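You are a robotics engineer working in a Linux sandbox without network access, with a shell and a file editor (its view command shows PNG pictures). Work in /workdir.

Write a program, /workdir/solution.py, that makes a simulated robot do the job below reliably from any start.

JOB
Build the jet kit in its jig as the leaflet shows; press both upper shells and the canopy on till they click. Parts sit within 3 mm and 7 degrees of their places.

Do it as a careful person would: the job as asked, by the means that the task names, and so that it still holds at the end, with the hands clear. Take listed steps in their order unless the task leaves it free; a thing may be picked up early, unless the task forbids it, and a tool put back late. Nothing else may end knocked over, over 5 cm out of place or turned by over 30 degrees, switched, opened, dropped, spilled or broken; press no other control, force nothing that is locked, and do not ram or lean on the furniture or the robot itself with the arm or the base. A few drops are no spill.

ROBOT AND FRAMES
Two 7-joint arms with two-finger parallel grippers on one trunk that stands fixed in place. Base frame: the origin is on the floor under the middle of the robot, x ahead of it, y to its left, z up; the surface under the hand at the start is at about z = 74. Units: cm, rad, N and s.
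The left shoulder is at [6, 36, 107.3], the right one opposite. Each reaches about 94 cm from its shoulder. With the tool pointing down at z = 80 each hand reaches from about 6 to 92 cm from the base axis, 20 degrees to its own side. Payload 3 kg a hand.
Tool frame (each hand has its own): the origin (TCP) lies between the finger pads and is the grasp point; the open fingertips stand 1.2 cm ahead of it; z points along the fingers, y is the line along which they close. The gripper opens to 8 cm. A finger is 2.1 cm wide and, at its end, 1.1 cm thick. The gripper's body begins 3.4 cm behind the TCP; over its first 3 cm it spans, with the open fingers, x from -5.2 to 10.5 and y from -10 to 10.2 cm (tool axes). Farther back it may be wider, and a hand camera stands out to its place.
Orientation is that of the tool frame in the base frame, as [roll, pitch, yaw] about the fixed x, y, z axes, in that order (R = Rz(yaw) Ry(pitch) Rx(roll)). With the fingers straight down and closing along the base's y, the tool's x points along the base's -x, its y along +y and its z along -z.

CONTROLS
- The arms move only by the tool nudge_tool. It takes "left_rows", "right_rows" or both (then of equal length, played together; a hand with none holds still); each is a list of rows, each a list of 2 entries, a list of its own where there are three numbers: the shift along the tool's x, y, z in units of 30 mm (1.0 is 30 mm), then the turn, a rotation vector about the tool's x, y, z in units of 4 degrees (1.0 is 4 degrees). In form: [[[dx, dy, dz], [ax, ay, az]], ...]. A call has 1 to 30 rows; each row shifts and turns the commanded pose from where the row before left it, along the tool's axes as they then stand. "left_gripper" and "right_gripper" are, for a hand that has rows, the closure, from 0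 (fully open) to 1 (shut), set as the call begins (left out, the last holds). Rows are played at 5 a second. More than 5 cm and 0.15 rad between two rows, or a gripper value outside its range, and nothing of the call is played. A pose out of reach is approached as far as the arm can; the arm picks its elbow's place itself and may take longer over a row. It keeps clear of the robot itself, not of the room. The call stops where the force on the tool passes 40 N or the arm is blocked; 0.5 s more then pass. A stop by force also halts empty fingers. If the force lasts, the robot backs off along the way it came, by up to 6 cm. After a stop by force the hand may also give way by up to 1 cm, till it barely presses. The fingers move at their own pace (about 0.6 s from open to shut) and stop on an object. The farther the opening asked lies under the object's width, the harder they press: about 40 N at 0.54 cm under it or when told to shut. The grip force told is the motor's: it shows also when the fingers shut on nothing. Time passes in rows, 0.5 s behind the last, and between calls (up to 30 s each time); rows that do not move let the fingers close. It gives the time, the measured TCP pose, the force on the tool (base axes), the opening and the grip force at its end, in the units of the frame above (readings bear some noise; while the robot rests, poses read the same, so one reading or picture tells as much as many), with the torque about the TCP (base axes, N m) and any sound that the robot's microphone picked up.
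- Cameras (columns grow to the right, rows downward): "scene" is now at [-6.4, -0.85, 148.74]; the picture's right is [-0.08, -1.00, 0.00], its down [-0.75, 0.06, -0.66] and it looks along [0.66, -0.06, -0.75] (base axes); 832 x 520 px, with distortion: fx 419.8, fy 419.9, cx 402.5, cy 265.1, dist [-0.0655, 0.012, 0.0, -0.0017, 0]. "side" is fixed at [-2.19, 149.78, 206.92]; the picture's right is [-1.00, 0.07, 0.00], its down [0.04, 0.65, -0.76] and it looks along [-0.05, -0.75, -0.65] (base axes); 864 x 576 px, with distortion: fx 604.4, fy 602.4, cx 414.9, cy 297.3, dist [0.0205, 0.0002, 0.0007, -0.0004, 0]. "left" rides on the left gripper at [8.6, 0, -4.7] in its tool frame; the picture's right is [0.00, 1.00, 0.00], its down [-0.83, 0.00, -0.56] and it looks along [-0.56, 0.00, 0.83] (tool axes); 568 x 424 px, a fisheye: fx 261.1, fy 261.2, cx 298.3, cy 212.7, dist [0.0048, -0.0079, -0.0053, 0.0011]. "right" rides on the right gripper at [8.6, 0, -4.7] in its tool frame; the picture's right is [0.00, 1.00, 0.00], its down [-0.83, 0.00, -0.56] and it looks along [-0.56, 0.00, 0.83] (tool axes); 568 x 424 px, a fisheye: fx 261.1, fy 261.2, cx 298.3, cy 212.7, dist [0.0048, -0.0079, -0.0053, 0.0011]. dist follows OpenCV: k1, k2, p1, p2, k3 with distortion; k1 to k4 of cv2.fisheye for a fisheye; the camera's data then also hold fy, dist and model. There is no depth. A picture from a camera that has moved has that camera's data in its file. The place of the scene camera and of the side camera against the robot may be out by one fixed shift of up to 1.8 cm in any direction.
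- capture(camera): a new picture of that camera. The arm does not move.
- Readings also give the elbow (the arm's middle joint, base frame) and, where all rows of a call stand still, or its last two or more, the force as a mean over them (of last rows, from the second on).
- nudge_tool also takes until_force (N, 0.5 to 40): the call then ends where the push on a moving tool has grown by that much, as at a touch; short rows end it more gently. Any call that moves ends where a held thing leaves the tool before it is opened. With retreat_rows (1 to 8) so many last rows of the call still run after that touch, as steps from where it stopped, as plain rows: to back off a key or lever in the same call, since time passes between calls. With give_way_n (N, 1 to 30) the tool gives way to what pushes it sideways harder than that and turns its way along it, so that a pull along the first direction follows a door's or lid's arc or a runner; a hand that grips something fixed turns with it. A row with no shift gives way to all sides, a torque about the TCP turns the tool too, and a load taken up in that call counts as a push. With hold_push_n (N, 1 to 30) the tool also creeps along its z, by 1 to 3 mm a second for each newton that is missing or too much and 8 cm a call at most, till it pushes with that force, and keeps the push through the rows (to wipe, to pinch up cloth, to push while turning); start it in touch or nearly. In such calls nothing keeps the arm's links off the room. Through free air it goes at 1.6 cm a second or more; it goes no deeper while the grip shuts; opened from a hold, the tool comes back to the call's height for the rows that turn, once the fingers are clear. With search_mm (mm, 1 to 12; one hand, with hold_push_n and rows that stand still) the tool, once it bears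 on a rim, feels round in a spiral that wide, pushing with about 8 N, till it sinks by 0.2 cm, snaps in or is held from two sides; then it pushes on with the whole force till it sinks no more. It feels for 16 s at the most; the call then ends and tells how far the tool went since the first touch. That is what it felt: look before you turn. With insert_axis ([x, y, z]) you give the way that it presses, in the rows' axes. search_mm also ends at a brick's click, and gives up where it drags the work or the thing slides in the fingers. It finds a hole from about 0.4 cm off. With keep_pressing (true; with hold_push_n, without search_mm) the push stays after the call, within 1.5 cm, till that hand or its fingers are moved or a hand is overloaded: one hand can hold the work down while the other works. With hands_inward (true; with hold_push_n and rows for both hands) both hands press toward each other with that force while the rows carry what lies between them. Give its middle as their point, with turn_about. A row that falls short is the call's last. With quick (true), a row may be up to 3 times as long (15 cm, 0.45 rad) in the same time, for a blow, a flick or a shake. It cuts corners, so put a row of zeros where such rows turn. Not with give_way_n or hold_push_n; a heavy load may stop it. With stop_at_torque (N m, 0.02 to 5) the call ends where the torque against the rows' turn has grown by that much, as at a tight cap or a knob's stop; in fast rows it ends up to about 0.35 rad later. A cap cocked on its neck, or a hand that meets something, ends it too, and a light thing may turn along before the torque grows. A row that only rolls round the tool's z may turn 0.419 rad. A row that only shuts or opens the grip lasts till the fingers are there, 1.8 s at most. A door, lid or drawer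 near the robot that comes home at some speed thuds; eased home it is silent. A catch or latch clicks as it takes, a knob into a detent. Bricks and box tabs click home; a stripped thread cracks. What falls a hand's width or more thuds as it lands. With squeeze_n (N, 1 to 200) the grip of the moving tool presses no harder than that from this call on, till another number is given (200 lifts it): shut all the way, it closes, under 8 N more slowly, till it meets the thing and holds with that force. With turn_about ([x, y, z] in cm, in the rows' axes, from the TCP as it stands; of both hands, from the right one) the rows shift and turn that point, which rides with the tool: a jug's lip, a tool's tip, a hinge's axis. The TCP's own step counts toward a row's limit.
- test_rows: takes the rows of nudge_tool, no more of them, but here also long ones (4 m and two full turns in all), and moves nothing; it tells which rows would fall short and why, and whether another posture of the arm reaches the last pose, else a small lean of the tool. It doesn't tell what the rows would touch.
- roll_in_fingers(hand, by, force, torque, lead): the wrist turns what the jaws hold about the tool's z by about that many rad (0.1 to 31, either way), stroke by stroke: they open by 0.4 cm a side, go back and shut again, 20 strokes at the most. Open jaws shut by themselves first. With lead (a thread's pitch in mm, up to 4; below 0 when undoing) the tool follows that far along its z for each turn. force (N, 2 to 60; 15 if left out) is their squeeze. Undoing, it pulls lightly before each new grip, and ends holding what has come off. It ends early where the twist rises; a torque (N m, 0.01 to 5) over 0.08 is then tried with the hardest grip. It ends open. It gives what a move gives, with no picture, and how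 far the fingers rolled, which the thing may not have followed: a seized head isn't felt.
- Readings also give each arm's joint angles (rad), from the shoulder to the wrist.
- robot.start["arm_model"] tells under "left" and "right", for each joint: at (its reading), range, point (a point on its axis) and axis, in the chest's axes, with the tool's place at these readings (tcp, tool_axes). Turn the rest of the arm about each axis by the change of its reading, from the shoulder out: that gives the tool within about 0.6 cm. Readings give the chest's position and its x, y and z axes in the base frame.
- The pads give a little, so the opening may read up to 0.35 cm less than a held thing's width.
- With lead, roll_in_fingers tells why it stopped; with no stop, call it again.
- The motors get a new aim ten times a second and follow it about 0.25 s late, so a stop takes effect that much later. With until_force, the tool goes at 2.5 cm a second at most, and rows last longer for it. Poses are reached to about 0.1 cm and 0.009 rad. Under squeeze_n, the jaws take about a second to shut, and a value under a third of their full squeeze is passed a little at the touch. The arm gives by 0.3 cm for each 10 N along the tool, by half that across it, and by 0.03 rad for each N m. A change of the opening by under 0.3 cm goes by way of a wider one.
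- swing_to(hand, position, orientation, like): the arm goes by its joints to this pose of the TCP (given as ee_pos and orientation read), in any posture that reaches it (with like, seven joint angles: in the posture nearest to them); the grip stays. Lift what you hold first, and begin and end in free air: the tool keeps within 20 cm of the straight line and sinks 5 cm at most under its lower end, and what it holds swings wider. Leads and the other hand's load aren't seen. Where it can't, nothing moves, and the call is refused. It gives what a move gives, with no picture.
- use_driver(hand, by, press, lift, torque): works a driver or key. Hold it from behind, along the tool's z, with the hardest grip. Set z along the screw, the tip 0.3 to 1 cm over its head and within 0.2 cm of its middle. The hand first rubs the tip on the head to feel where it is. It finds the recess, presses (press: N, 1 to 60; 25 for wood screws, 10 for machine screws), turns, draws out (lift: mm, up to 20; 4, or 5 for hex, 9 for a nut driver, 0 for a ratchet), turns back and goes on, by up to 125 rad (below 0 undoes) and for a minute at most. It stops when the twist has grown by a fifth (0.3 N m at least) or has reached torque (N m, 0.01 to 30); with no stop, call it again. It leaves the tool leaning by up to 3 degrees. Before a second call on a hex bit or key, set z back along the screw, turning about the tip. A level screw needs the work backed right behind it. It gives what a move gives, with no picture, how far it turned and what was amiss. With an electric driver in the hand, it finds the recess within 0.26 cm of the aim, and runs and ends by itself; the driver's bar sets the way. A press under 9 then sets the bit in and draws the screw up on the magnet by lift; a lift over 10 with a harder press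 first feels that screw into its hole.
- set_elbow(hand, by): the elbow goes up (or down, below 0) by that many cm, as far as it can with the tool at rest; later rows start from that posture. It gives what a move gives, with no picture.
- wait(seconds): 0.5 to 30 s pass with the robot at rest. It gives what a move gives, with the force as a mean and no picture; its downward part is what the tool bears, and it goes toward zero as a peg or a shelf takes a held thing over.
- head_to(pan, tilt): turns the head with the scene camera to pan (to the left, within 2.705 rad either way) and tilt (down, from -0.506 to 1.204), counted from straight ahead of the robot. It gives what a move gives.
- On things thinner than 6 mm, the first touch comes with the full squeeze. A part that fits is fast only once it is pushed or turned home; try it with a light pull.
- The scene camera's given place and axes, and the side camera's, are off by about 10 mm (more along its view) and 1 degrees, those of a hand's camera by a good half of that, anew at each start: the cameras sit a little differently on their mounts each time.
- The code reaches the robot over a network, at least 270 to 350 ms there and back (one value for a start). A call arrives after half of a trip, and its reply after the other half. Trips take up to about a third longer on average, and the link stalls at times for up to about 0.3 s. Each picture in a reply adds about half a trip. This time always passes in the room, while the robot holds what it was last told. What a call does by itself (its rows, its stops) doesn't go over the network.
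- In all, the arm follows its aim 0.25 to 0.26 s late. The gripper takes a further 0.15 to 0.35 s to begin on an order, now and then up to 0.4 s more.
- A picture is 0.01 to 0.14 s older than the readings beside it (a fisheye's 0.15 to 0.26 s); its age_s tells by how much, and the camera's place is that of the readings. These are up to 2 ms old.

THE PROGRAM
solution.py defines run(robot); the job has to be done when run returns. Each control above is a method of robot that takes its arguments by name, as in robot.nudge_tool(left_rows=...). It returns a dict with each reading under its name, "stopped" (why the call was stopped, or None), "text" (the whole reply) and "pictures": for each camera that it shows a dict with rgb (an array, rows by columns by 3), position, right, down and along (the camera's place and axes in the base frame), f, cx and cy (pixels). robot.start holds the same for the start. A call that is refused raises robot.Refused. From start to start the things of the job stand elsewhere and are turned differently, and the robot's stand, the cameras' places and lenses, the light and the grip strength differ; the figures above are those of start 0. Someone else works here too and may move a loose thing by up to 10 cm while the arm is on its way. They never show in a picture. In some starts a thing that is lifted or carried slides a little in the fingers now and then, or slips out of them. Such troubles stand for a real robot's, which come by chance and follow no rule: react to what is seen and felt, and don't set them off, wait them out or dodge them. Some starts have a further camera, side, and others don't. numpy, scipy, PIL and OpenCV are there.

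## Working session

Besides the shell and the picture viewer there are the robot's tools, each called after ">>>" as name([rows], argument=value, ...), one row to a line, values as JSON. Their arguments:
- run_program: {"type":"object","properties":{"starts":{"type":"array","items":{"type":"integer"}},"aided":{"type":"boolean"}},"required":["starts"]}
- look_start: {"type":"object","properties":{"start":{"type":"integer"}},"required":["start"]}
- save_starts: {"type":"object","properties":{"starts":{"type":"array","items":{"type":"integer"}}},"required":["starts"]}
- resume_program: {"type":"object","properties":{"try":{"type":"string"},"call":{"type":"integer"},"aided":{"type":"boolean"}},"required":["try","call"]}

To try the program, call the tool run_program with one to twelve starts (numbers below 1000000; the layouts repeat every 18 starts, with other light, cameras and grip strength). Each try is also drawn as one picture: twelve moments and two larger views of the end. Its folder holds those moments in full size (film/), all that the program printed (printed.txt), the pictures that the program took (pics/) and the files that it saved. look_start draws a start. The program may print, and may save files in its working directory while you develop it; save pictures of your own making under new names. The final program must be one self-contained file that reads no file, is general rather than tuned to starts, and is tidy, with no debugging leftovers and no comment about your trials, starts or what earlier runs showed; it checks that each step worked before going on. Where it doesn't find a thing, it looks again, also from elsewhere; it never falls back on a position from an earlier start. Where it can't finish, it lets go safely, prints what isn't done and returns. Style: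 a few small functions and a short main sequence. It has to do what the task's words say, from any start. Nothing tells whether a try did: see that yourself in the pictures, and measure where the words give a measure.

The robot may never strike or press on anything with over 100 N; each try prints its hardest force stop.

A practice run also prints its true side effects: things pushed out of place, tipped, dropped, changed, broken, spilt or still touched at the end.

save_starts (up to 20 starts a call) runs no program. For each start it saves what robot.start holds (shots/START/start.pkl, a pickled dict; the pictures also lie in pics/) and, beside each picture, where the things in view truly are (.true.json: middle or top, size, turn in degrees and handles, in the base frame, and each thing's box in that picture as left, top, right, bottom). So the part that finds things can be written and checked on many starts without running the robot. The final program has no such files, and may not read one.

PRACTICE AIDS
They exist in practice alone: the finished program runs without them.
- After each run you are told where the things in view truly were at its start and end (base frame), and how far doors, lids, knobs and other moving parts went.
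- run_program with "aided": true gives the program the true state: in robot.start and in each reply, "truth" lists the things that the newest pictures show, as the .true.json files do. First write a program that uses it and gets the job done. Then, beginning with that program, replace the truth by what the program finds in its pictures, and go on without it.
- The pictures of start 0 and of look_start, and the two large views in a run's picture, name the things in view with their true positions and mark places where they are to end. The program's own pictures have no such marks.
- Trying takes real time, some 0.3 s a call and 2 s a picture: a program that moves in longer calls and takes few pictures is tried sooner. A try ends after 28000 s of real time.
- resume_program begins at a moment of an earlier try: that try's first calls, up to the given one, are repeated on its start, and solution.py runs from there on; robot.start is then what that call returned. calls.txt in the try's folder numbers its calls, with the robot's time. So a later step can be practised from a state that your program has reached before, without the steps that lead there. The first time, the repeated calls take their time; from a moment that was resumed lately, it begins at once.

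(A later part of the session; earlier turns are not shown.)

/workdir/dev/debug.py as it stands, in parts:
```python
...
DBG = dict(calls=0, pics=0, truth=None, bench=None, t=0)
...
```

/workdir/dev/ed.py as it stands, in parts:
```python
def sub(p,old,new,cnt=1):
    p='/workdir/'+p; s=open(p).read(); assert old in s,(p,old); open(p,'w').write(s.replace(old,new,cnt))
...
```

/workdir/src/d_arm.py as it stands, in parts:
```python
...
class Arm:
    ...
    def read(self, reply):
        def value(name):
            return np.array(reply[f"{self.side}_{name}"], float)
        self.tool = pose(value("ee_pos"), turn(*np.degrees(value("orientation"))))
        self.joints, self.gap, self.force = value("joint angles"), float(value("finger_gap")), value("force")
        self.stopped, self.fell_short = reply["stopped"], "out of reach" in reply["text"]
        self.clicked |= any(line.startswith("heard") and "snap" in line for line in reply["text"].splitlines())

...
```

```bash
cd /workdir; cat src/j_plan.py src/k_act.py src/m_main.py
```

```text
# ---------------------------------------------------------------- choosing grips and places

@dataclass
class Plan:
    """An arm and a grip that take a part from a start to a goal, and the shift from there to where its last stroke begins."""
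    arm: Arm
    grip: Grip
    start: np.ndarray
    goal: np.ndarray
    stroke: np.ndarray
    cost: float = 0

    def stations(self):
        taken, left = self.start @ self.grip.tool, self.goal @ self.grip.tool
        return [taken, left, shifted(left, self.stroke), shifted(taken, 5 * UP), shifted(left, self.stroke + 3 * UP)]


def families(kind, start, goal):
    """The grips, in lists of like ones, with which the tool points down both at a start and at a goal."""
    for same, pinch, lean in itertools.product(symmetries(kind), PINCHES[kind], range(0, 360, 6)):
        downward = -np.array([(start @ same)[2, :3], goal[2, :3]]) @ pinch.axes(lean)[:, 2]
        if downward.min() > .45:
            for family in grips(kind, pinch, lean):
                yield start @ same, family, 4 * (1 - downward).sum()


def tightness(bench, plan, clouds):
    """A cost for the lack of room round the hand at both ends of a plan; infinite where it does not fit."""
    (taken, left, begun, *_), width, cost = plan.stations(), plan.grip.width, 0
    for tool, cloud, play, least in ((left, clouds[1], 0, .08), (taken, clouds[0], LEAST_PLAY, .12), (begun, clouds[1], 0, .1),
                                     (left, clouds[1], LEAST_PLAY, 0)):
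        room = bench.room(tool, hand_boxes(width, width + play), cloud, .6)
        if room < least:
            return np.inf
        cost += .2 / (room + .05) - .2 / .65
    return cost


def best_plan(bench, thing, start, goal, stroke=UP):
    """The easiest way to take a thing from one pose to another in one grip, or None."""
    choices, plans = list(families(thing.kind, start, goal)), []
    for arm in bench.arms if choices else ():
        stations = [Plan(arm, family[0], begin, goal, stroke).stations() for begin, family, _ in choices]
        strains = arm.postures(np.reshape(stations, (-1, 4, 4)))[1].reshape(len(choices), -1).max(1)
        plans += [Plan(arm, grip, begin, goal, stroke, strain + leaning + grip.cost)
                  for strain, (begin, family, leaning) in zip(strains, choices) if strain < np.inf for grip in family]
    cloud, best, least = bench.obstacles(thing), None, np.inf
    offsets = [cloud - moved(end, PINCHES[thing.kind][0].middle) for end in (start, goal)]
    clouds = [cloud[(norm(offset, axis=1) < 20) & (offset[:, 2] > -2.5 - norm(offset, axis=1) / 3)] for offset in offsets]
    for plan in sorted(plans, key=lambda plan: plan.cost):
        if plan.cost < least:
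            plan.cost += tightness(bench, plan, clouds)
        if plan.cost < least and np.isfinite(plan.arm.postures(plan.stations())[1]).all():
            best, least = plan, plan.cost
    return best


def fitting_plan(bench, thing, start, step):
    goal = bench.place(step)
    return best_plan(bench, thing, start, goal, -goal[:3, :3] @ step.way * (step.depth + 1))


def open_places(bench, thing, start, rest):
    """Poses on the mat where a part can lie in a rest, clear of other things and of the jet to be; the handiest first."""
    taken = np.vstack([other.cloud for other in bench.known(thing)]
                      + [moved(bench.place(step), SHAPES[step.kind].cloud) for step in LEAFLET if "wing" not in step.kind])
    origin, size = MAT_CORNERS[0] - 12, (np.ptp(MAT_CORNERS, axis=0) + 24) / CELL
    free = within(MAT_CORNERS, origin + CELL * lattice(*map(np.arange, size)), -3).astype(np.uint8)
    free[tuple(np.clip((moved(inv(bench.mat), taken)[:, :2] - origin) / CELL, 0, size - 1).astype(int).T)] = 0
    room, now, found = cv2.distanceTransform(free, cv2.DIST_L2, 3) * CELL, inv(bench.mat) @ start, []
    spots = lattice(*(np.arange(low + 2, high - 1.9) for low, high in MAT_CORNERS.T), [0]).reshape(-1, 3)
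    handy = moved(inv(bench.mat), (55, 0, 75))
    rest = shifted(rest, -moved(rest, thing.shape.centre) * (1, 1, 0))
    corners = moved(rest, thing.shape.corners)
    heading = Rotation.from_matrix(now[:3, :3] @ rest[:3, :3].T).as_quat()
    for yaw in range(-180, 180, 30):
        axes = turn(z=yaw + np.degrees(2 * np.arctan2(heading[2], heading[3])))
        outline = spread_out(moved(rest, thing.shape.edges), 80) @ axes.T
        least = room[tuple((((spots[:, None] + outline)[..., :2] - origin) / CELL).astype(int).T)].min(0)
        least *= within(MAT_CORNERS, spots[:, None] + corners[corners[:, 2] < .2] @ axes.T, .6).all(1)
        costs = (2 / np.clip(least, .1, 4) + abs(yaw) / 150 + norm(spots - handy, axis=1) / 20
                 + norm(spots - moved(now, thing.shape.centre), axis=1) / 25)
        for _ in range(4):
            best = np.where(least > .8, costs, np.inf).argmin()
            if least[best] > .8:
                found.append((costs[best], bench.mat @ pose(spots[best], axes) @ rest))
            least[norm(spots - spots[best], axis=1) < 8] = 0
    return [where for _, where in sorted(found, key=lambda entry: entry[0])]


def interim_plan(bench, thing, start, step, moves=3):
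    """The first of a few moves that leave a part on the mat so that it can be fitted from there, or None."""
    if not best_plan(bench, thing, start, start) or not fitting_plan(bench, thing, bench.place(step), step):
        return None
    upright, *others = rests(thing.kind)
    tries = [(upright, tilt) for tilt in ((0, 8, 16) if start[2, 2] < .7 else (0,)) if start[2, 2] > -.5]
    if start[2, 2] < .7 and moves > 1:
        tries += [(rest, 12) for rest in others if rest[2, 2] > start[2, 2] + .5]
        tries += [(max(others, key=lambda rest: rest[2, :3] @ start[2, :3]), 0)]
    for rest, tilt in tries:
        found = []
        for goal in open_places(bench, thing, start, rest)[:24]:
            plan = len(found) < (4 if rest is upright else 1) and best_plan(bench, thing, start, tipped_back(thing, start, goal, tilt))
            sequel = plan and (fitting_plan(bench, thing, goal, step) if rest is upright else
                               interim_plan(bench, thing, goal, step, moves - 1))
            if sequel:
                plan.cost += sequel.cost + norm(goal[:3, 3] - start[:3, 3]) / 20
                found.append(plan)
        if found:
            return min(found, key=lambda plan: plan.cost)
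    return None


def tipped_back(thing, start, goal, angle):
    """A resting pose tipped a little toward the way that the thing lies now, so that the hand has less far to turn."""
    axis = unit(np.cross(goal[:3, :3] @ start[2, :3], UP))
    tipped = pose(goal[:3, 3], Rotation.from_rotvec(np.radians(angle) * axis).as_matrix() @ goal[:3, :3])
    return shifted(tipped, UP * (moved(goal, thing.shape.corners)[:, 2].min() - moved(tipped, thing.shape.corners)[:, 2].min()))


# ---------------------------------------------------------------- handling parts

def widest_opening(bench, thing, tool, width, plays):
    """The widest of some openings for which the fingers have room."""
    cloud = bench.obstacles(thing)
    rooms = [bench.room(tool, hand_boxes(width, width + play), cloud, .35) for play in plays]
    return min(width + plays[int(np.argmax(np.array(rooms) > rooms[-1] - .03))], FULL_OPENING)


def grasp(bench, thing, plan):
    """Bring the open fingers round a thing and close them on it."""
    arm, width, tool = plan.arm, plan.grip.width, plan.start @ plan.grip.tool
    opening = widest_opening(bench, thing, tool, width, (2, 1.5, 1.1, LEAST_PLAY))
    depth = FINGERTIP - moved(inv(tool), thing.cloud[norm(thing.cloud - tool[:3, 3], axis=1) < 4])[:, 2].min() + .5
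    bench.travel(arm, tool @ pose((0, 0, -depth - 1.5)), opening=opening)
    arm.home_in(tool @ pose((0, 0, -depth)))
    if arm.feel(tool[:3, 2] * depth, 5, .3) and (tool - arm.tool)[:3, 3] @ tool[:3, 2] > .25:
        raise Trouble(f"the fingers met something on their way round the {thing.kind}")
    if not arm.stopped:
        arm.home_in(tool)
    arm.set_fingers(0, squeeze_n=SQUEEZE)
    note("gap", thing.kind, round(arm.gap - width, 2), arm.force, difference(tool, arm.tool))
    if not max(width - (1 if thing.kind == "canopy" else .5), .12) < arm.gap < width + .3:
        arm.set_fingers(opening)
        raise Trouble(f"the fingers did not close on the {thing.kind}")


def pick(bench, thing, plan):
    """Take a part up."""
    arm = plan.arm
    grasp(bench, thing, plan)
    error = difference(plan.start @ plan.grip.tool, arm.tool) * (1, 0, 1, 0, 1, 0)
    arm.load, arm.held, arm.plan, arm.imprint = thing, inv(plan.grip.tool @ twist(error)), plan, None
    take_imprint(bench, arm)
    if not arm.glide(shifted(arm.aim, 3 * UP), .7) or not still_holds(arm):
        raise Trouble(f"the {thing.kind} did not come up")


def still_holds(arm):
    return arm.gap > max(arm.plan.grip.width - 1.1, .4 * arm.plan.grip.width)


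def release(bench, arm):
    """Open the fingers as far as there is room, and draw the hand clear."""
    thing, width = arm.load, arm.gap
    thing.where, arm.load = arm.tool @ arm.held, None
    arm.set_fingers(widest_opening(bench, thing, arm.tool, width + .1, (1.4, .9, .6, .35)))
    raised = shifted(arm.aim, 1.2 * UP)
    arm.follow(between(arm.aim, raised, 3) + between(raised, raised @ pose((0, 0, -3)), 3))


def put_down(bench, arm, goal):
    """Carry the held part to a pose, lower it till it touches, and let it go."""
    bench.travel(arm, shifted(goal, 1.2 * UP) @ inv(arm.held))
    if not arm.feel(-2 * UP, 2, .12):
        raise Trouble(f"the {arm.load.kind} found nothing to stand on")
    release(bench, arm)


def rub(arm, goal, way, size, heading):
    """Press lightly along a way and rub in a loop beside a goal, so that a part that stands on a rim slips in."""
    axis = arm.tool[:3, :3].T @ way
    first = Rotation.from_rotvec(heading * axis).apply(unit(np.cross(axis, (.6, .8, 0) if abs(axis[2]) > .5 else (0, 0, 1))))
    turns, off = np.linspace(0, np.pi, 11)[1:, None], moved(inv(arm.tool), goal[:3, 3])
    path = off - axis * (off @ axis) + size * (np.sin(2 * turns) * first + np.sin(turns) * np.cross(axis, first))
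    arm.follow([arm.aim @ pose(point) for point in path], rest=0, hold_push_n=4, insert_axis=axis.tolist())
    arm.aim = arm.tool


def ease_in(arm, step, place, size):
    """Feel the held part into its place; a shell or the canopy is pressed till it clicks. True once it is home."""
    way, goal = place[:3, :3] @ step.way, place @ inv(arm.held)

    def short():
        return (goal - arm.tool)[:3, 3] @ way
    arm.home_in(shifted(goal, -way * (step.depth + .3)), arm.load.shape.radius)
    arm.clicked = False
    for count in range(5):
        if count:
            rub(arm, goal, way, size + .03 * count, np.radians((0, 180, 90, 270)[count - 1]) + 9 * size)
            note("rub", difference(place, arm.tool @ arm.held), arm.clicked, arm.force)
        arm.feel(way * (short() + .5), 3)
        note("touch", step.kind, difference(place, arm.tool @ arm.held), arm.clicked, arm.force)
        if step.clicks and short() < .33:
            arm.feel(way * .9, 12, .1)
            note("press", step.kind, difference(place, arm.tool @ arm.held), arm.clicked, arm.force)
        if not still_holds(arm):
            raise Trouble(f"the {step.kind} slipped out of the fingers")
        if arm.clicked if step.clicks else short() < min(.17, .45 * step.depth):
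            return True
    return False


def insert(bench, plan, step):
    """Carry the held part to its place, put it in and let go; if it will not go in, the place is measured anew."""
    arm = plan.arm
    bench.travel(arm, shifted(plan.goal, plan.stroke + .5 * UP) @ inv(arm.held))
    for count, size in enumerate((.1, .2)):
        picture = arm.picture()
        track_held(arm, picture)
        if count:
            before = bench.place(step)
            measure_fitted(bench, bench.host(step), [picture], .15)
            note("host", difference(before, bench.place(step)))
        if ease_in(arm, step, bench.place(step), size):
            return release(bench, arm)
        arm.glide(shifted(arm.aim, unit(plan.stroke) * norm(plan.stroke + (plan.goal - arm.tool @ arm.held)[:3, 3])), .4)
    raise Trouble(f"the {step.kind} does not go in")


def put_back(bench, arm):
    """Lay the held part down where it came from or, if that was on the jet, in an open place."""
    thing, start = arm.load, arm.plan.start
    places = open_places(bench, thing, arm.plan.goal, rests(thing.kind)[0]) if bench.on_jet(start, thing.shape) else [start]
    boxes, cloud = hand_boxes(arm.gap, arm.gap + .4), bench.obstacles(thing)
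    tools = [place @ inv(arm.held) for place in places]
    put_down(bench, arm, next((place for place, tool, strain in zip(places, tools, arm.postures(tools)[1])
                               if strain < np.inf and bench.room(tool, boxes, cloud, .3) > .05), start))


def recover(bench):
    """After a mishap: put back what a hand still holds, note where a lost part fell, and lift the hands clear."""
    for arm in bench.arms:
        arm.play([STILL] * 2)
        arm.mishaps += [arm.tool] * int(arm.tool[2, 3] < bench.mat[2, 3] + 12)
        if arm.load and arm.imprint and still_holds(arm):
            try:
                put_back(bench, arm)
            except Trouble as trouble:
                print(f"Letting go here: {trouble}.")
                arm.feel(-12 * UP, 3, .3)
        if arm.load:
            thing, arm.load = arm.load, None
            thing.where = arm.tool @ arm.held
            if not bench.on_jet(thing.where, thing.shape):
                thing.where = shifted(thing.where, UP * (bench.ground(thing.centre) - thing.cloud[:, 2].min()))
        if arm.tool[2, 3] < bench.mat[2, 3] + 12:
            arm.set_fingers(min(arm.gap + .8, FULL_OPENING))
            arm.glide(arm.aim @ pose((0, 0, -4)), 1)


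# ---------------------------------------------------------------- making room

def move(bench, thing, plan):
    pick(bench, thing, plan)
    put_down(bench, plan.arm, plan.goal)


def set_aside(bench, thing):
    """Move a loose part to an open place on the mat; False if no hand can."""
    locate(bench, thing)
    plan = interim_plan(bench, thing, thing.where, next(step for step in LEAFLET if step.kind == thing.kind))
    note("aside", thing.kind, plan)
    if plan:
        move(bench, thing, plan)
    return bool(plan)


def lying_under(bench, step):
    """The loose parts that lie under the place of a part that stands out from the hull."""
    outline = KDTree(moved(bench.place(step), SHAPES[step.kind].cloud)[:, :2])
    return [thing for thing in bench.loose() if thing.kind != step.kind and not bench.on_jet(thing.where, thing.shape)
            and outline.query(thing.cloud[:, :2])[0].min() < .4 and thing.cloud[:, 2].max() > bench.mat[2, 3] + DECK - .5]


def jet_is_far(bench):
    """Whether the far wing would be beyond the reach of an upright hand."""
    step = next(step for step in LEAFLET if step.kind == "starboard wing")
    spot = moved(bench.place(step) @ pose(-np.array(step.way) * (step.depth + 1)), PINCHES[step.kind][0].middle)
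    return min(norm((spot - arm.shoulder)[:2]) for arm in bench.arms) > 84.5


def easiest(tools_by_arm):
    """The arm and tool pose, among some, with the least strain."""
    strains = [arm.postures([tool])[1][0] for arm, tool in tools_by_arm]
    if min(strains) == np.inf:
        raise Trouble("the mat is out of reach")
    return tools_by_arm[int(np.argmin(strains))]


def drag_mat(bench, arm, distance):
    """Slide the mat along its y axis with a hand that has a hold on it, and measure where it has got to."""
    begun = arm.tool
    arm.feel(bench.mat[:3, 1] * distance, 30, .5)
    bench.shift_mat(shifted(bench.mat, (arm.tool - begun)[:3, 3] * (1, 1, 0)))
    note("dragged", difference(begun, arm.tool), arm.force)


def pull_mat(bench):
    """Draw the mat nearer by the hull's empty spar socket, once the parts in its way lie on it."""
    if bench.pulled or any(thing.step for thing in bench.parts if thing.kind == "spar"):
        raise Trouble("no grip takes the part to its place")
    swept = np.array([MAT_CORNERS[0] - (.5, MAT_PULL), (MAT_CORNERS[1, 0] + .5, MAT_CORNERS[0, 1] + MAT_PULL)])
    for thing in bench.loose():
        if not bench.rides_on_mat(thing) and within(swept, moved(inv(bench.mat), thing.cloud)).any():
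            if not set_aside(bench, thing):
                raise Trouble(f"the {thing.kind} lies in the mat's way")
    look_at_jet(bench, moved(bench.hull.where, SPAR_SOCKET), 13)
    arm, tool = easiest([(arm, bench.hull.where @ pose(SPAR_SOCKET, turn(z=yaw) @ FINGERS_DOWN))
                         for arm in bench.arms for yaw in (0, 180)])
    grasp(bench, bench.hull, Plan(arm, Grip(inv(bench.hull.where) @ tool, 3.23, 0), bench.hull.where, bench.hull.where, UP))
    drag_mat(bench, arm, -MAT_PULL)
    arm.set_fingers(arm.gap + 1.5)
    arm.glide(shifted(arm.aim, 3 * UP), 1)
    look_at_jet(bench, moved(bench.hull.where, SPAR_SOCKET), 22)
    bench.pulled = norm((bench.mat - bench.table)[:3, 3]) > .7 * MAT_PULL


def push_mat_back(bench):
    """Slide the mat back to where it lay, with two fingertips against its near edge."""
    for _ in range(3):
        distance = -moved(inv(bench.table), bench.mat[:3, 3])[1]
        if distance < 1:
            return
        beside = (5, MAT_CORNERS[0, 1] - 2.2, FINGERTIP + .35 - MAT_THICKNESS)
        arm, tool = easiest([(arm, bench.mat @ pose(beside, turn(x=5) @ turn(z=yaw) @ FINGERS_DOWN))
                             for arm in bench.arms for yaw in (-90, 90)])
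        bench.travel(arm, shifted(tool, 6 * UP), opening=FULL_OPENING)
        if not arm.feel(-6 * UP, 4, .5) and arm.feel(2 * bench.mat[:3, 1], 3):
            drag_mat(bench, arm, distance)
        arm.glide(shifted(arm.aim, -1.5 * bench.mat[:3, 1]), 1)
        arm.glide(shifted(arm.aim, 7 * UP), 2)
        look_at_jet(bench, moved(bench.hull.where, SPAR_SOCKET), 24)
    print("The mat is not quite back in its place.")


# ---------------------------------------------------------------- the job

def attempt(bench, thing, step):
    """One move toward fitting a part; True once it is seen to sit in its place."""
    if step.kind == "tailplane" and not bench.pulled and jet_is_far(bench):
        pull_mat(bench)
    for other in lying_under(bench, step):
        if not set_aside(bench, other):
            pull_mat(bench)
            return False
    locate(bench, thing)
    if not step.clicks and is_home(bench, step, thing.where):
        return True
    plan = fitting_plan(bench, thing, thing.where, step)
    if plan:
        note("plan", plan)
        pick(bench, thing, plan)
        insert(bench, plan, step)
        return inspect(bench, thing, step)
    plan = interim_plan(bench, thing, thing.where, step)
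    note("via", plan)
    if plan:
        move(bench, thing, plan)
    else:
        pull_mat(bench)
    return False


def fit(bench, step):
    """Fit the part of a step; of like parts, the one that lies nearest to its place."""
    if any(thing.step is step for thing in bench.parts):
        return
    spare = [thing for thing in bench.parts if thing.kind == step.kind and not thing.step]
    thing = min(spare, key=lambda thing: np.inf if thing.where is None else norm(thing.centre - bench.place(step)[:3, 3]))
    for _ in range(8):
        try:
            if attempt(bench, thing, step):
                thing.step = step
                for arm in bench.arms:
                    arm.mishaps.clear()
                return
        except Trouble as trouble:
            print(f"The {step.kind} needs another try: {trouble}.")
            recover(bench)
    raise Trouble(f"the {step.kind} could not be fitted")


def audit(bench, steps):
    """Look over the jet and count the parts of some steps that no longer sit right as loose; True if all do."""
    pictures = [picture for x in (-6, 13) for picture in look_at_jet(bench, moved(bench.hull.where, (x, 0, 4)), 16)]
    shaken = [thing for thing in bench.parts
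              if thing.step in steps and not thing.step.clicks and not seen_home(bench, thing, thing.step, pictures)]
    for thing in shaken:
        print(f"The {thing.kind} needs a closer look.")
        thing.step = None
    return not shaken


def build(bench, steps):
    for _ in range(2):
        for step in steps:
            fit(bench, step)
        if audit(bench, steps):
            return
    for step in steps:
        fit(bench, step)


def run(robot):
    bench = Bench(robot)
    try:
        survey(bench)
        build(bench, INSIDE)
        build(bench, OUTSIDE)
        print("The jet is built.")
    except Trouble as trouble:
        missing = [thing.kind for thing in bench.parts if not thing.step]
        print(f"Stopped: {trouble}. Not fitted: {', '.join(missing) or 'nothing'}.")
    push_mat_back(bench)
    for arm in bench.arms:
        bench.park(arm)
```

```bash
cd /workdir; cat dev/debug.py lg mk.sh dev/ed.py; cat dev/lab.py
```

```text
# ---- development only
import pickle, time, os
np.set_printoptions(precision=2, suppress=True, linewidth=200)
DBG = dict(calls=0, pics=0, truth=None, bench=None, t=0)
def fmt(x):
    if isinstance(x, Match): return f"q{x.quality:.2f}"
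    if isinstance(x, Plan):
        a, g = x.stations()[:2]; f = lambda T: f"{np.degrees(np.arccos(-T[2,2])):.0f}"
        return f"{x.arm.side} w{x.grip.width:.1f} tcp{x.grip.tool[:3,3]} lean{f(a)}/{f(g)} c{x.cost:.1f} from{moved(inv(DBG['bench'].mat),x.start[:3,3]).round(1)}"
    if isinstance(x, np.ndarray) and x.shape == (6,): return "[" + " ".join(f"{v:.2f}" for v in x[:3]) + "|" + " ".join(f"{v:.1f}" for v in np.degrees(x[3:])) + "]"
    if isinstance(x, np.ndarray) and x.shape == (3,): return "(" + " ".join(f"{v:.1f}" for v in x) + ")"
    if isinstance(x, float): return f"{x:.2f}"
    return str(x)
def note(*a): print(f"{DBG['calls']}", *map(fmt, a), flush=True)
class Spy:
    def __init__(s, r): s.r = r; s.start = r.start; s.Refused = r.Refused
    def __getattr__(s, n):
        f = getattr(s.r, n)
        def g(**k):
            r = f(**k); DBG['calls'] += 1
            if n == 'capture': DBG['pics'] += 1
            if r.get('truth'): DBG['truth'] = r['truth']
            t = r['text']
            if 'heard' in t: note('HEARD', [l for l in t.splitlines() if 'heard' in l])
            if 'out of reach' in t: note('SHORT', [l for l in t.splitlines() if 'out of reach' in l][0][-110:])
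            if r.get('stopped') and 'until_force' not in k: note('STOP', n, r['stopped'], t.split('time_s')[0][:300])
            return r
        return g
def freeze(b):
    arms = [{k: v for k, v in vars(a).items() if k not in ('robot', 'load', 'plan', 'imprint')} for a in b.arms]
    th = lambda t: (t.kind, t.where, LEAFLET.index(t.step) if t.step else None)
    return dict(arms=arms, mat=b.mat, table=b.table, things=[th(t) for t in [b.fixtures, b.hull, *b.parts]], calls=DBG['calls'], extra=dict(pulled=b.pulled))
def thaw(robot, d):
    b = _Bench.__new__(_Bench); b.robot = robot; b.arms = []
    for a in d['arms']:
        o = Arm.__new__(Arm); o.__dict__.update(dict(clicked=False, mishaps=[]) | a, robot=robot, load=None, plan=None, imprint=None); b.arms.append(o)
    b.mat, b.table = d['mat'], d['table']; vars(b).update(d.get('extra', dict(pulled=False)))
    b.fixtures, b.hull, *b.parts = [Thing(k, w, None if i is None else LEAFLET[i]) for k, w, i in d['things']]
    DBG['calls'] = d['calls']; return b
_fit, _survey, _run, _Bench, _sits, _picture = fit, survey, run, Bench, inspect, Arm.picture
TRUE = {'nose ballast': 'ballast', 'cockpit tub': 'tub', 'ejection seat': 'seat', 'air intake': 'intake', 'spar carrier': 'spar', 'jet engine': 'engine',
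        'exhaust nozzle': 'nozzle', 'tail fin': 'fin', 'starboard kit wing': 'starboard wing', 'port kit wing': 'port wing'}
def true_offset(thing, where=None):
    where = thing.where if where is None else where
    c = moved(where, (thing.shape.corners.min(0) + thing.shape.corners.max(0)) / 2)
    T = [t for t in DBG['truth'] or [] if TRUE.get(t['name'], t['name']) == thing.kind]
    if not T: return ''
    t = min(T, key=lambda t: norm(np.array(t['centre']) - c))
    dy = (t['yaw'] - np.degrees(np.arctan2(where[1, 0], where[0, 0])) + 180) % 360 - 180
    return f"TRUE{where[:3,:3].T @ (np.array(t['centre']) - c)} dyaw{dy:.0f} tilt{t['tilt']}/{np.degrees(np.arccos(min(1, where[2,2]))):.0f}"
def picture(arm):
    p = _picture(arm); b = DBG['bench']
    pickle.dump(dict(pic={k: v for k, v in vars(p).items() if k not in ('arm',)}, side=arm.side, state=freeze(b), held=arm.held, truth=DBG['truth'], load=arm.load and b.parts.index(arm.load)), open(f"p{DBG['calls']:04d}.pkl", 'wb'))
    if arm.load and DBG['truth']: note('  inhand', true_offset(arm.load, p.tool @ arm.held))
    return p
Arm.picture = picture
def inspect(b, thing, step):
    ok = _sits(b, thing, step); note('=>', 'OK' if ok else 'NOT', step.kind, true_offset(thing, b.place(step)), f"cpu{time.process_time():.0f} real{time.time()-DBG['t']:.0f}"); return ok
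_locate = locate
def locate(b, thing):
    _locate(b, thing); note('  located', true_offset(thing))
def fit(b, step):
    i = LEAFLET.index(step)
    if any(t.step is step for t in b.parts): return
    if i >= STOP_AT: raise Trouble('dev stop')
    pickle.dump(freeze(b), open(f's{i:02d}.pkl', 'wb')); note('---', i, step.kind); _fit(b, step)
def survey(b):
    if RESUME: return
    _survey(b); note('mat', b.mat[:3, 3].round(2).tolist(), difference(b.mat, b.hull.where), 'missing', [t.kind for t in b.parts if t.where is None])
def run(robot):
    global Bench
    DBG['t'] = time.time(); robot = Spy(robot)
    b = DBG['bench'] = thaw(robot, pickle.load(open(RESUME, 'rb'))) if RESUME else _Bench(robot)
    Bench = lambda r: b
    try: _run(robot)
    finally: note('end', f"rss{__import__('resource').getrusage(0).ru_maxrss//1024} pics{DBG['pics']} cpu{time.process_time():.0f} real{time.time()-DBG['t']:.0f}")
#!/bin/bash
# lg run from to
awk -v a=$2 -v b=$3 '$1 ~ /^[0-9]+$/ {n=$1} n>=a && n<=b' runs/$1*/printed.txt | grep -v -E "${4:-misfit|^[0-9]+ (close|found)|located $|inhand $}" | cut -c1-125
#!/bin/bash
# mk.sh [stop_at] [resume.pkl]
cd /workdir; cat src/[a-z]_*.py dev/debug.py > solution.py; echo "STOP_AT, RESUME = ${1:-99}, '${2:-}'" >> solution.py; python3 -c "import ast;ast.parse(open('solution.py').read())"
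def sub(p,old,new,cnt=1):
    p='/workdir/'+p; s=open(p).read(); assert old in s,(p,old); open(p,'w').write(s.replace(old,new,cnt))
def cut(p,a,b,new):
    p='/workdir/'+p; s=open(p).read(); i=s.index(a); j=s.index(b,i) if b else len(s); open(p,'w').write(s[:i]+new+s[j:])
import sys,glob,pickle,time,json,os
sys.path.insert(0,'/workdir/dev')
for _f in sorted(glob.glob('/workdir/src/[a-y]_*.py')): exec(compile(open(_f).read(),_f,'exec'))
def note(*a): pass
from geo import show,grid,ruler,bright
np.set_printoptions(precision=2,suppress=True,linewidth=170)
def obj(cls,d):
    o=cls.__new__(cls); o.__dict__.update(d); return o
def load(run):
    d=pickle.load(open(glob.glob(f'/workdir/runs/{run}*/log.pkl')[0],'rb')); d['arms']=A={a['side']:obj(Arm,a) for a in d['arms']}
    d['pics']=[obj(Picture,dict(p,arm=A[p['arm']])) for p in d['pics']]; d['scene']=obj(Picture,d['scene']); return d
def mosaic(pics,mat,x0,x1,y0,y1,res,z=0,pw=12):
    xs,ys=np.arange(x0,x1,1/res),np.arange(y0,y1,1/res); acc=0;W=1e-30
    for p in pics:
        v,s=p.plan_view(mat,xs,ys,z); e=moved(inv(mat),p.eye); w=s*(1+((xs[:,None]-e[0])**2+(ys-e[1])**2)/e[2]**2)**-pw
        acc=acc+v*w[...,None]; W=W+w
    return np.ascontiguousarray((acc/W[...,None]).astype(np.uint8).transpose(1,0,2)[::-1])
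NAME={'nose ballast':'ballast','cockpit tub':'tub','ejection seat':'seat','air intake':'intake','spar carrier':'spar','tailplane':'tailplane'}
def crop(p,c,w,res,T=None,shape=None,others=None,gamma=.75):
    c=np.array(c,float); d=unit(c-p.eye); ex=unit(np.cross(p.camera[:3,1],d)); ey=np.cross(d,ex); F=pose(c,np.c_[ey,ex,-d]); g=(np.arange(int(w*res))+.5)/res-w/2
    im=np.ascontiguousarray(bright(cv2.remap(p.rgb,p.project(moved(F,lattice(g,g,[0])[:,:,0])),None,cv2.INTER_CUBIC),gamma))
    if T is not None:
        X=moved(T,shape.visible_edges(T,p,NOTHING if others is None else others)[0])-p.eye; Y=X*(norm(c-p.eye)/(X@d))[:,None]
        for u,v in zip((Y@ex+w/2)*res-.5,(Y@ey+w/2)*res-.5):
            if 0<=u<len(im)-1 and 0<=v<len(im)-1: im[int(v):int(v)+2,int(u):int(u)+2]=(255,0,255)
    return im
def rpy(T): return Rotation.from_matrix(T[:3,:3]).as_euler('xyz',degrees=True)
def true_pose(t):
    s=SHAPES[NAME[t['name']]]; R=turn(z=t['yaw']); return pose(np.array(t['centre'])-R@((s.corners.min(0)+s.corners.max(0))/2),R)
def groups(d):
    G={}
    for p in d['pics']:
        if p.tag!='s': G.setdefault(id(p.tag),(p.tag,[]))[1].append(p)
    return list(G.values())
RUNS=(18,19,21,22,24,25,27,28,31,35)
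def old(p):
    C=p.camera; return dict(rgb=p.rgb,position=C[:3,3],right=C[:3,0],down=C[:3,1],along=C[:3,2],f=p.focal[0],fy=p.focal[1],cx=p.centre[0],cy=p.centre[1],dist=p.dist,model='fisheye',gap=p.gap)
def multifit(build,par,inst,dof=(0,1,5),its=2,step=.15):
    """inst: [(T,pics)]; joint fit of the dimensions over all instances"""
    import mesh as M
    names=list(par); par=dict(par); inst=[[T,[old(p) for p in P]] for T,P in inst]; dof=list(dof); k=len(dof)
    for R in (4,3,2,2)[-its-1:]:
        me=M.Mesh(build(**par),step); dP=[me.pts(np.vstack([v for v,f in build(**{**par,n:par[n]+.01})]))-me.P for n in names]; rows=[]
        for j,(T,L) in enumerate(inst):
            for p in L:
                i,sil=me.visible(moved(inv(T),p['position'])); X=moved(T,me.P[i]); ok=M.free(p,M.proj(p,X)); i=i[ok];X=X[ok]
                if len(i)<3: continue
                uv,n,g,d,G,sc=M.profiles(p,X,me.T[i]@T[:3,:3].T,R); gl=g@T[:3,:3]; J=np.zeros((len(i),len(names)+k*len(inst)))
                J[:,:len(names)]=np.stack([(gl*q[i]).sum(1)*100 for q in dP],1); J[:,len(names)+k*j:][:,:k]=np.c_[gl,np.cross(me.P[i],gl)][:,dof]
                rows.append((J,*M.peaks(G,d),np.minimum(sc*me.len[i]/3,1)))
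        J,D,S,w=map(np.concatenate,zip(*rows)); x,H,sup=M.solve(J,D,S,w,np.eye(J.shape[1])*100,np.geomspace(R*.45,.6,8))
        for n,v in zip(names,x): par[n]+=v
        for j,it in enumerate(inst): e=np.zeros(6); e[dof]=x[len(names)+k*j:][:k]; it[0]=it[0]@twist(e)
    sd=np.sqrt(np.diag(inv(H+np.eye(len(H))))); print(len(inst),'sup %.2f'%sup,', '.join(f'{n}={par[n]:.2f}'+('?' if s>.015 else '') for n,s in zip(names,sd)))
    return par,[T for T,_ in inst]
LAID=[('engine',(11.17,-11,1.0)),('engine',(20.97,-11,1.0)),('nozzle',(27.84,-12.47,1.1)),('nozzle',(33.64,-12.47,1.1)),('fin',(41.28,-8.15,0)),('fin',(41.28,-12.95,0)),('starboard wing',(39.83,.5,1.74)),('port wing',(29.83,13,1.74)),('nose cone',(-15.5,-13.03,1.72)),('hull',(0,0,0))]
def exact(d):
    m=d['mat']; return pose((round((m[0,3]-.5)/5)*5+.5,round(m[1,3]/5)*5,75),turn(z=-90))
def nearby(P,c,r=19): return [p for p in P if norm((p.eye-c)[:2])<r and p.shows(p.project(np.array([c])))[0]]
def hull_pose(d):
    P=[p for p in d['pics'] if p.tag=='s']; return exact(d)
def laid_cloud(): return np.vstack([moved(pose(a),SHAPES[k].cloud) for k,a in LAID]+[SHAPES['fixtures'].cloud])
def best_views(P,c,n=4):
    Q=[p for p in P if p.shows(p.project(np.array([c])))[0]]; return sorted(Q,key=lambda p:norm(p.eye-c))[:n]
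class Fake:
    def __init__(s,n): s.start=pickle.load(open(f'/workdir/shots/{n%18}/start.pkl','rb'))
OFFS={0:(0,0),1:(10,10),2:(-5,-5),3:(-15,5),4:(-10,15),5:(-5,5),6:(0,10),7:(-10,0),8:(0,10),9:(10,0),10:(-20,10),11:(0,0),12:(-10,5),13:(-20,15),14:(10,10),15:(-15,5),16:(0,10),17:(10,0)}
def fake_bench(n,found):
    b=Bench(Fake(n)); dx,dy=OFFS[n%18]; b.mat=b.table=pose((65.5+dx,dy,75),turn(z=-90)); b.fixtures.where=b.hull.where=b.mat
    found=list(found)+[(k,b.mat@pose(a)) for k,A in CRADLES.items() for a in A if k!='hull' and k not in [f[0] for f in found]]
    for k,w in found: next(t for t in b.parts if t.kind==k and t.where is None).where=w
    return b
def describe(b,p):
    a,g=p.stations()[:2]; f=lambda T:f'{np.degrees(np.arccos(-T[2,2])):.0f}'; cl=None
    return f"{p.arm.side[0]} w{p.grip.width:.1f} c{p.grip.cost:.1f} lean{f(a)}/{f(g)}"
def loadp(f):
    d=pickle.load(open(f,'rb')); s=d['state']; b=Bench.__new__(Bench); b.pulled=False; b.arms=[obj(Arm,dict(dict(mishaps=[]),**a,load=None)) for a in s['arms']]; b.mat,b.table=s['mat'],s['table']
    b.fixtures,b.hull,*b.parts=[Thing(k,w,None if i is None else LEAFLET[i]) for k,w,i in s['things']]
    for k,v in s.get('extra',{}).items(): setattr(b,k,v)
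    a=next(a for a in b.arms if a.side==d['side']); a.load=None if d['load'] is None else b.parts[d['load']]
    p=obj(Picture,dict(d['pic'],arm=a)); p.bench=b; p.truth=d.get('truth'); p.n=int(f[-8:-4]); return p
def pics(run,a=0,z=99999): return [loadp(f) for f in sorted(glob.glob(f'/workdir/runs/{run}*/p[0-9]*.pkl')) if a<=int(f[-8:-4])<=z]
def loads(run,i):
    s=pickle.load(open(glob.glob(f'/workdir/runs/{run}*/s{i:02d}.pkl')[0],'rb')); b=Bench.__new__(Bench); b.pulled=False; b.arms=[obj(Arm,dict(dict(mishaps=[]),**a,load=None)) for a in s['arms']]; b.mat,b.table=s['mat'],s['table']
    b.fixtures,b.hull,*b.parts=[Thing(k,w,None if i is None else LEAFLET[i]) for k,w,i in s['things']]
    for k,v in s.get('extra',{}).items(): setattr(b,k,v)
    return b
```

```bash
cd /workdir; python3 - <<'E'
exec(open('dev/ed.py').read())
sub('dev/debug.py','''def note(*a): print(f"{DBG['calls']}", *map(fmt, a), flush=True)''','''_print = print
def note(*a):
    with open('notes.txt', 'a') as f: _print(f"{DBG['calls']}", *map(fmt, a), file=f)
def print(*a): note('!!', *a); _print(*a, flush=True)''')
E
cat > lg <<'E'
#!/bin/bash
# lg run from to
for d in runs/$1*; do f=$d/notes.txt; [ -f $f ] || f=$d/printed.txt
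awk -v a=${2:-0} -v b=${3:-99999} '$1 ~ /^[0-9]+$/ {n=$1} n>=a && n<=b' $f | grep -v -E "${4:-misfit|^[0-9]+ (close|found)|located $|inhand $}" | cut -c1-125; done
E
for s in 54 55 57 60 61 63 64 71; do echo "== $s"; awk '/--- 12/{exit} {print}' runs/027_start$s/printed.txt | grep -E "another|NOT|closer|STOP|SHORT|wide|Letting|pop|thud|via|aside|dragged|missing" | cut -c1-130; done
```

```text
== 54
44 mat [65.48, -0.0, 75.0] [-0.04 0.02 -0.04|0.0 -0.0 -0.0] missing []
353 aside rear shell right w2.3 tcp[6.8 0.  4.3] lean0/0 c2.9 from[ 2.6 11.6  0. ]
== 55
44 mat [75.43, 9.93, 75.0] [-0.03 0.04 -0.03|0.0 -0.1 -0.1] missing []
The ballast needs another try: the fingers did not close on the ballast.
116 wide ballast q0.37
355 aside canopy right w3.1 tcp[ 0.3 -0.   1.8] lean17/0 c2.5 from[ -3.8 -17.2  -0.1]
394 dragged [0.11 -9.63 -0.23|-0.2 0.0 -0.8] (7.3 -0.2 0.3)
408 aside rear shell left w2.3 tcp[6.57 0.   4.48] lean12/12 c2.6 from[ 2.6 11.5  0. ]
438 wide tailplane q0.55
475 aside rear shell left w2.3 tcp[6.8 0.  4.3] lean0/0 c1.5 from[-6.8 12.2  0. ]
== 57
44 mat [50.52, 4.96, 75.0] [-0.04 -0.01 -0.05|-0.0 -0.1 0.0] missing []
The ballast needs another try: the fingers met something on their way round the ballast.
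The ballast needs another try: the fingers met something on their way round the ballast.
The ballast needs another try: the fingers met something on their way round the ballast.
The ballast needs another try: the fingers met something on their way round the ballast.
265 via right w4.5 tcp[-0.44 -0.92  2.  ] lean1/1 c13.3 from[ -9.4 -18.2  -0.3]
The intake needs another try: the fingers met something on their way round the intake.
308 via right w4.5 tcp[-0.44 -1.07  2.63] lean53/28 c8.7 from[-2.7 -9.9  0.7]
The intake needs another try: the fingers met something on their way round the intake.
323 via right w4.5 tcp[-0.44 -1.07  2.63] lean53/28 c10.2 from[-2.7 -9.9  0.7]
The intake needs another try: the fingers met something on their way round the intake.
340 via right w4.5 tcp[-0.44 -1.07  2.63] lean53/28 c11.7 from[-2.7 -9.9  0.7]
The intake needs another try: the fingers met something on their way round the intake.
356 via right w4.5 tcp[-0.44 -1.07  2.63] lean53/28 c13.2 from[-2.7 -9.9  0.7]
The intake needs another try: the fingers met something on their way round the intake.
The intake needs another try: the fingers met something on their way round the intake.
534 aside rear shell right w2.3 tcp[6.57 0.   4.48] lean12/12 c2.8 from[23.7 12.7  0. ]
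549 STOP nudge_tool stopped in row 28 (right hand): the held thing left the tool; the commanded pose is now the measured one 
The tailplane needs another try: the right hand did not get through.
== 60
44 mat [65.44, 9.94, 75.0] [-0.02 0.02 -0.04|-0.0 -0.1 -0.0] missing []
116 via right w1.4 tcp[-1.09  0.    1.63] lean42/40 c9.5 from[-21.3 -17.9  -0.3]
249 via left w2.3 tcp[-1.   -0.98  1.13] lean1/1 c12.1 from[-38.7  16.   -0.3]
The intake needs another try: the right hand cannot get to its place.
282 SHORT t of reach, approached as far as the arm can: row 3 (row 3: the arm is stretched; short by 0.5 cm and 0.0 rad)
The intake needs another try: the right hand cannot get to its place.
294 SHORT t of reach, approached as far as the arm can: row 3 (row 3: the arm is stretched; short by 0.6 cm and 0.0 rad)
404 aside rear shell left w2.3 tcp[6.57 0.   4.48] lean12/12 c2.6 from[ 2.6 11.5  0. ]
465 aside rear shell left w2.3 tcp[6.8 0.  4.3] lean0/0 c1.5 from[-6.7 11.9  0. ]
== 61
44 mat [55.52, -0.05, 75.0] [-0.03 0.01 -0.03|0.1 -0.1 -0.0] missing []
92 wide ballast q0.43
337 aside rear shell right w2.3 tcp[6.8 0.  4.3] lean0/0 c3.3 from[24.5 11.6  0. ]
== 63
44 mat [75.42, 0.04, 75.0] [0.02 0.02 -0.02|-0.0 0.0 -0.1] missing []
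186 via left w4.5 tcp[-0.44  0.14  2.65] lean12/12 c5.3 from[-13.1   7.6   0. ]
360 dragged [0.22 9.72 -0.18|0.4 0.1 0.1] (6.1 -2.1 0.0)
374 aside rear shell right w2.2 tcp[7.03 0.   4.48] lean12/12 c3.4 from[ 2.6 11.6  0. ]
406 wide tailplane q0.55
452 aside rear shell left w2.3 tcp[6.57 0.   4.48] lean12/12 c2.9 from[-6.9 11.9  0. ]
The spar needs another try: the rear shell does not sit in the fingers as it should.
486 wide rear shell q0.51
492 aside rear shell right w2.3 tcp[6.8 0.  4.3] lean0/0 c2.8 from[-2.2 11.9  0. ]
== 64
44 mat [45.52, 10.01, 75.0] [0.01 -0.01 -0.03|-0.0 0.0 0.0] missing []
355 aside rear shell right w2.3 tcp[6.8 0.  4.3] lean0/0 c2.1 from[-5.8 12.5  0. ]
479 STOP nudge_tool stopped in row 7 (right hand): the held thing left the tool; the commanded pose is now the measured one 
The rear shell needs another try: the right hand did not get through.
495 wide rear shell q0.52
== 71
44 mat [75.59, 0.01, 75.0] [-0.01 -0.01 -0.02|0.0 -0.0 0.0] missing []
The ballast needs another try: the ballast does not go in.
183 via None
189 aside seat right w1.4 tcp[0.38 0.   2.12] lean0/0 c3.2 from[ 15.4 -20.1  -1. ]
224 dragged [0.12 9.80 -0.14|0.2 0.0 0.6] (5.1 0.1 -0.7)
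449 aside rear shell right w2.2 tcp[7.03 0.   4.48] lean12/12 c3.6 from[ 2.6 11.6  0. ]
509 aside rear shell left w2.3 tcp[6.57 0.   4.48] lean12/12 c2.9 from[-6.9 12.1  0. ]
```

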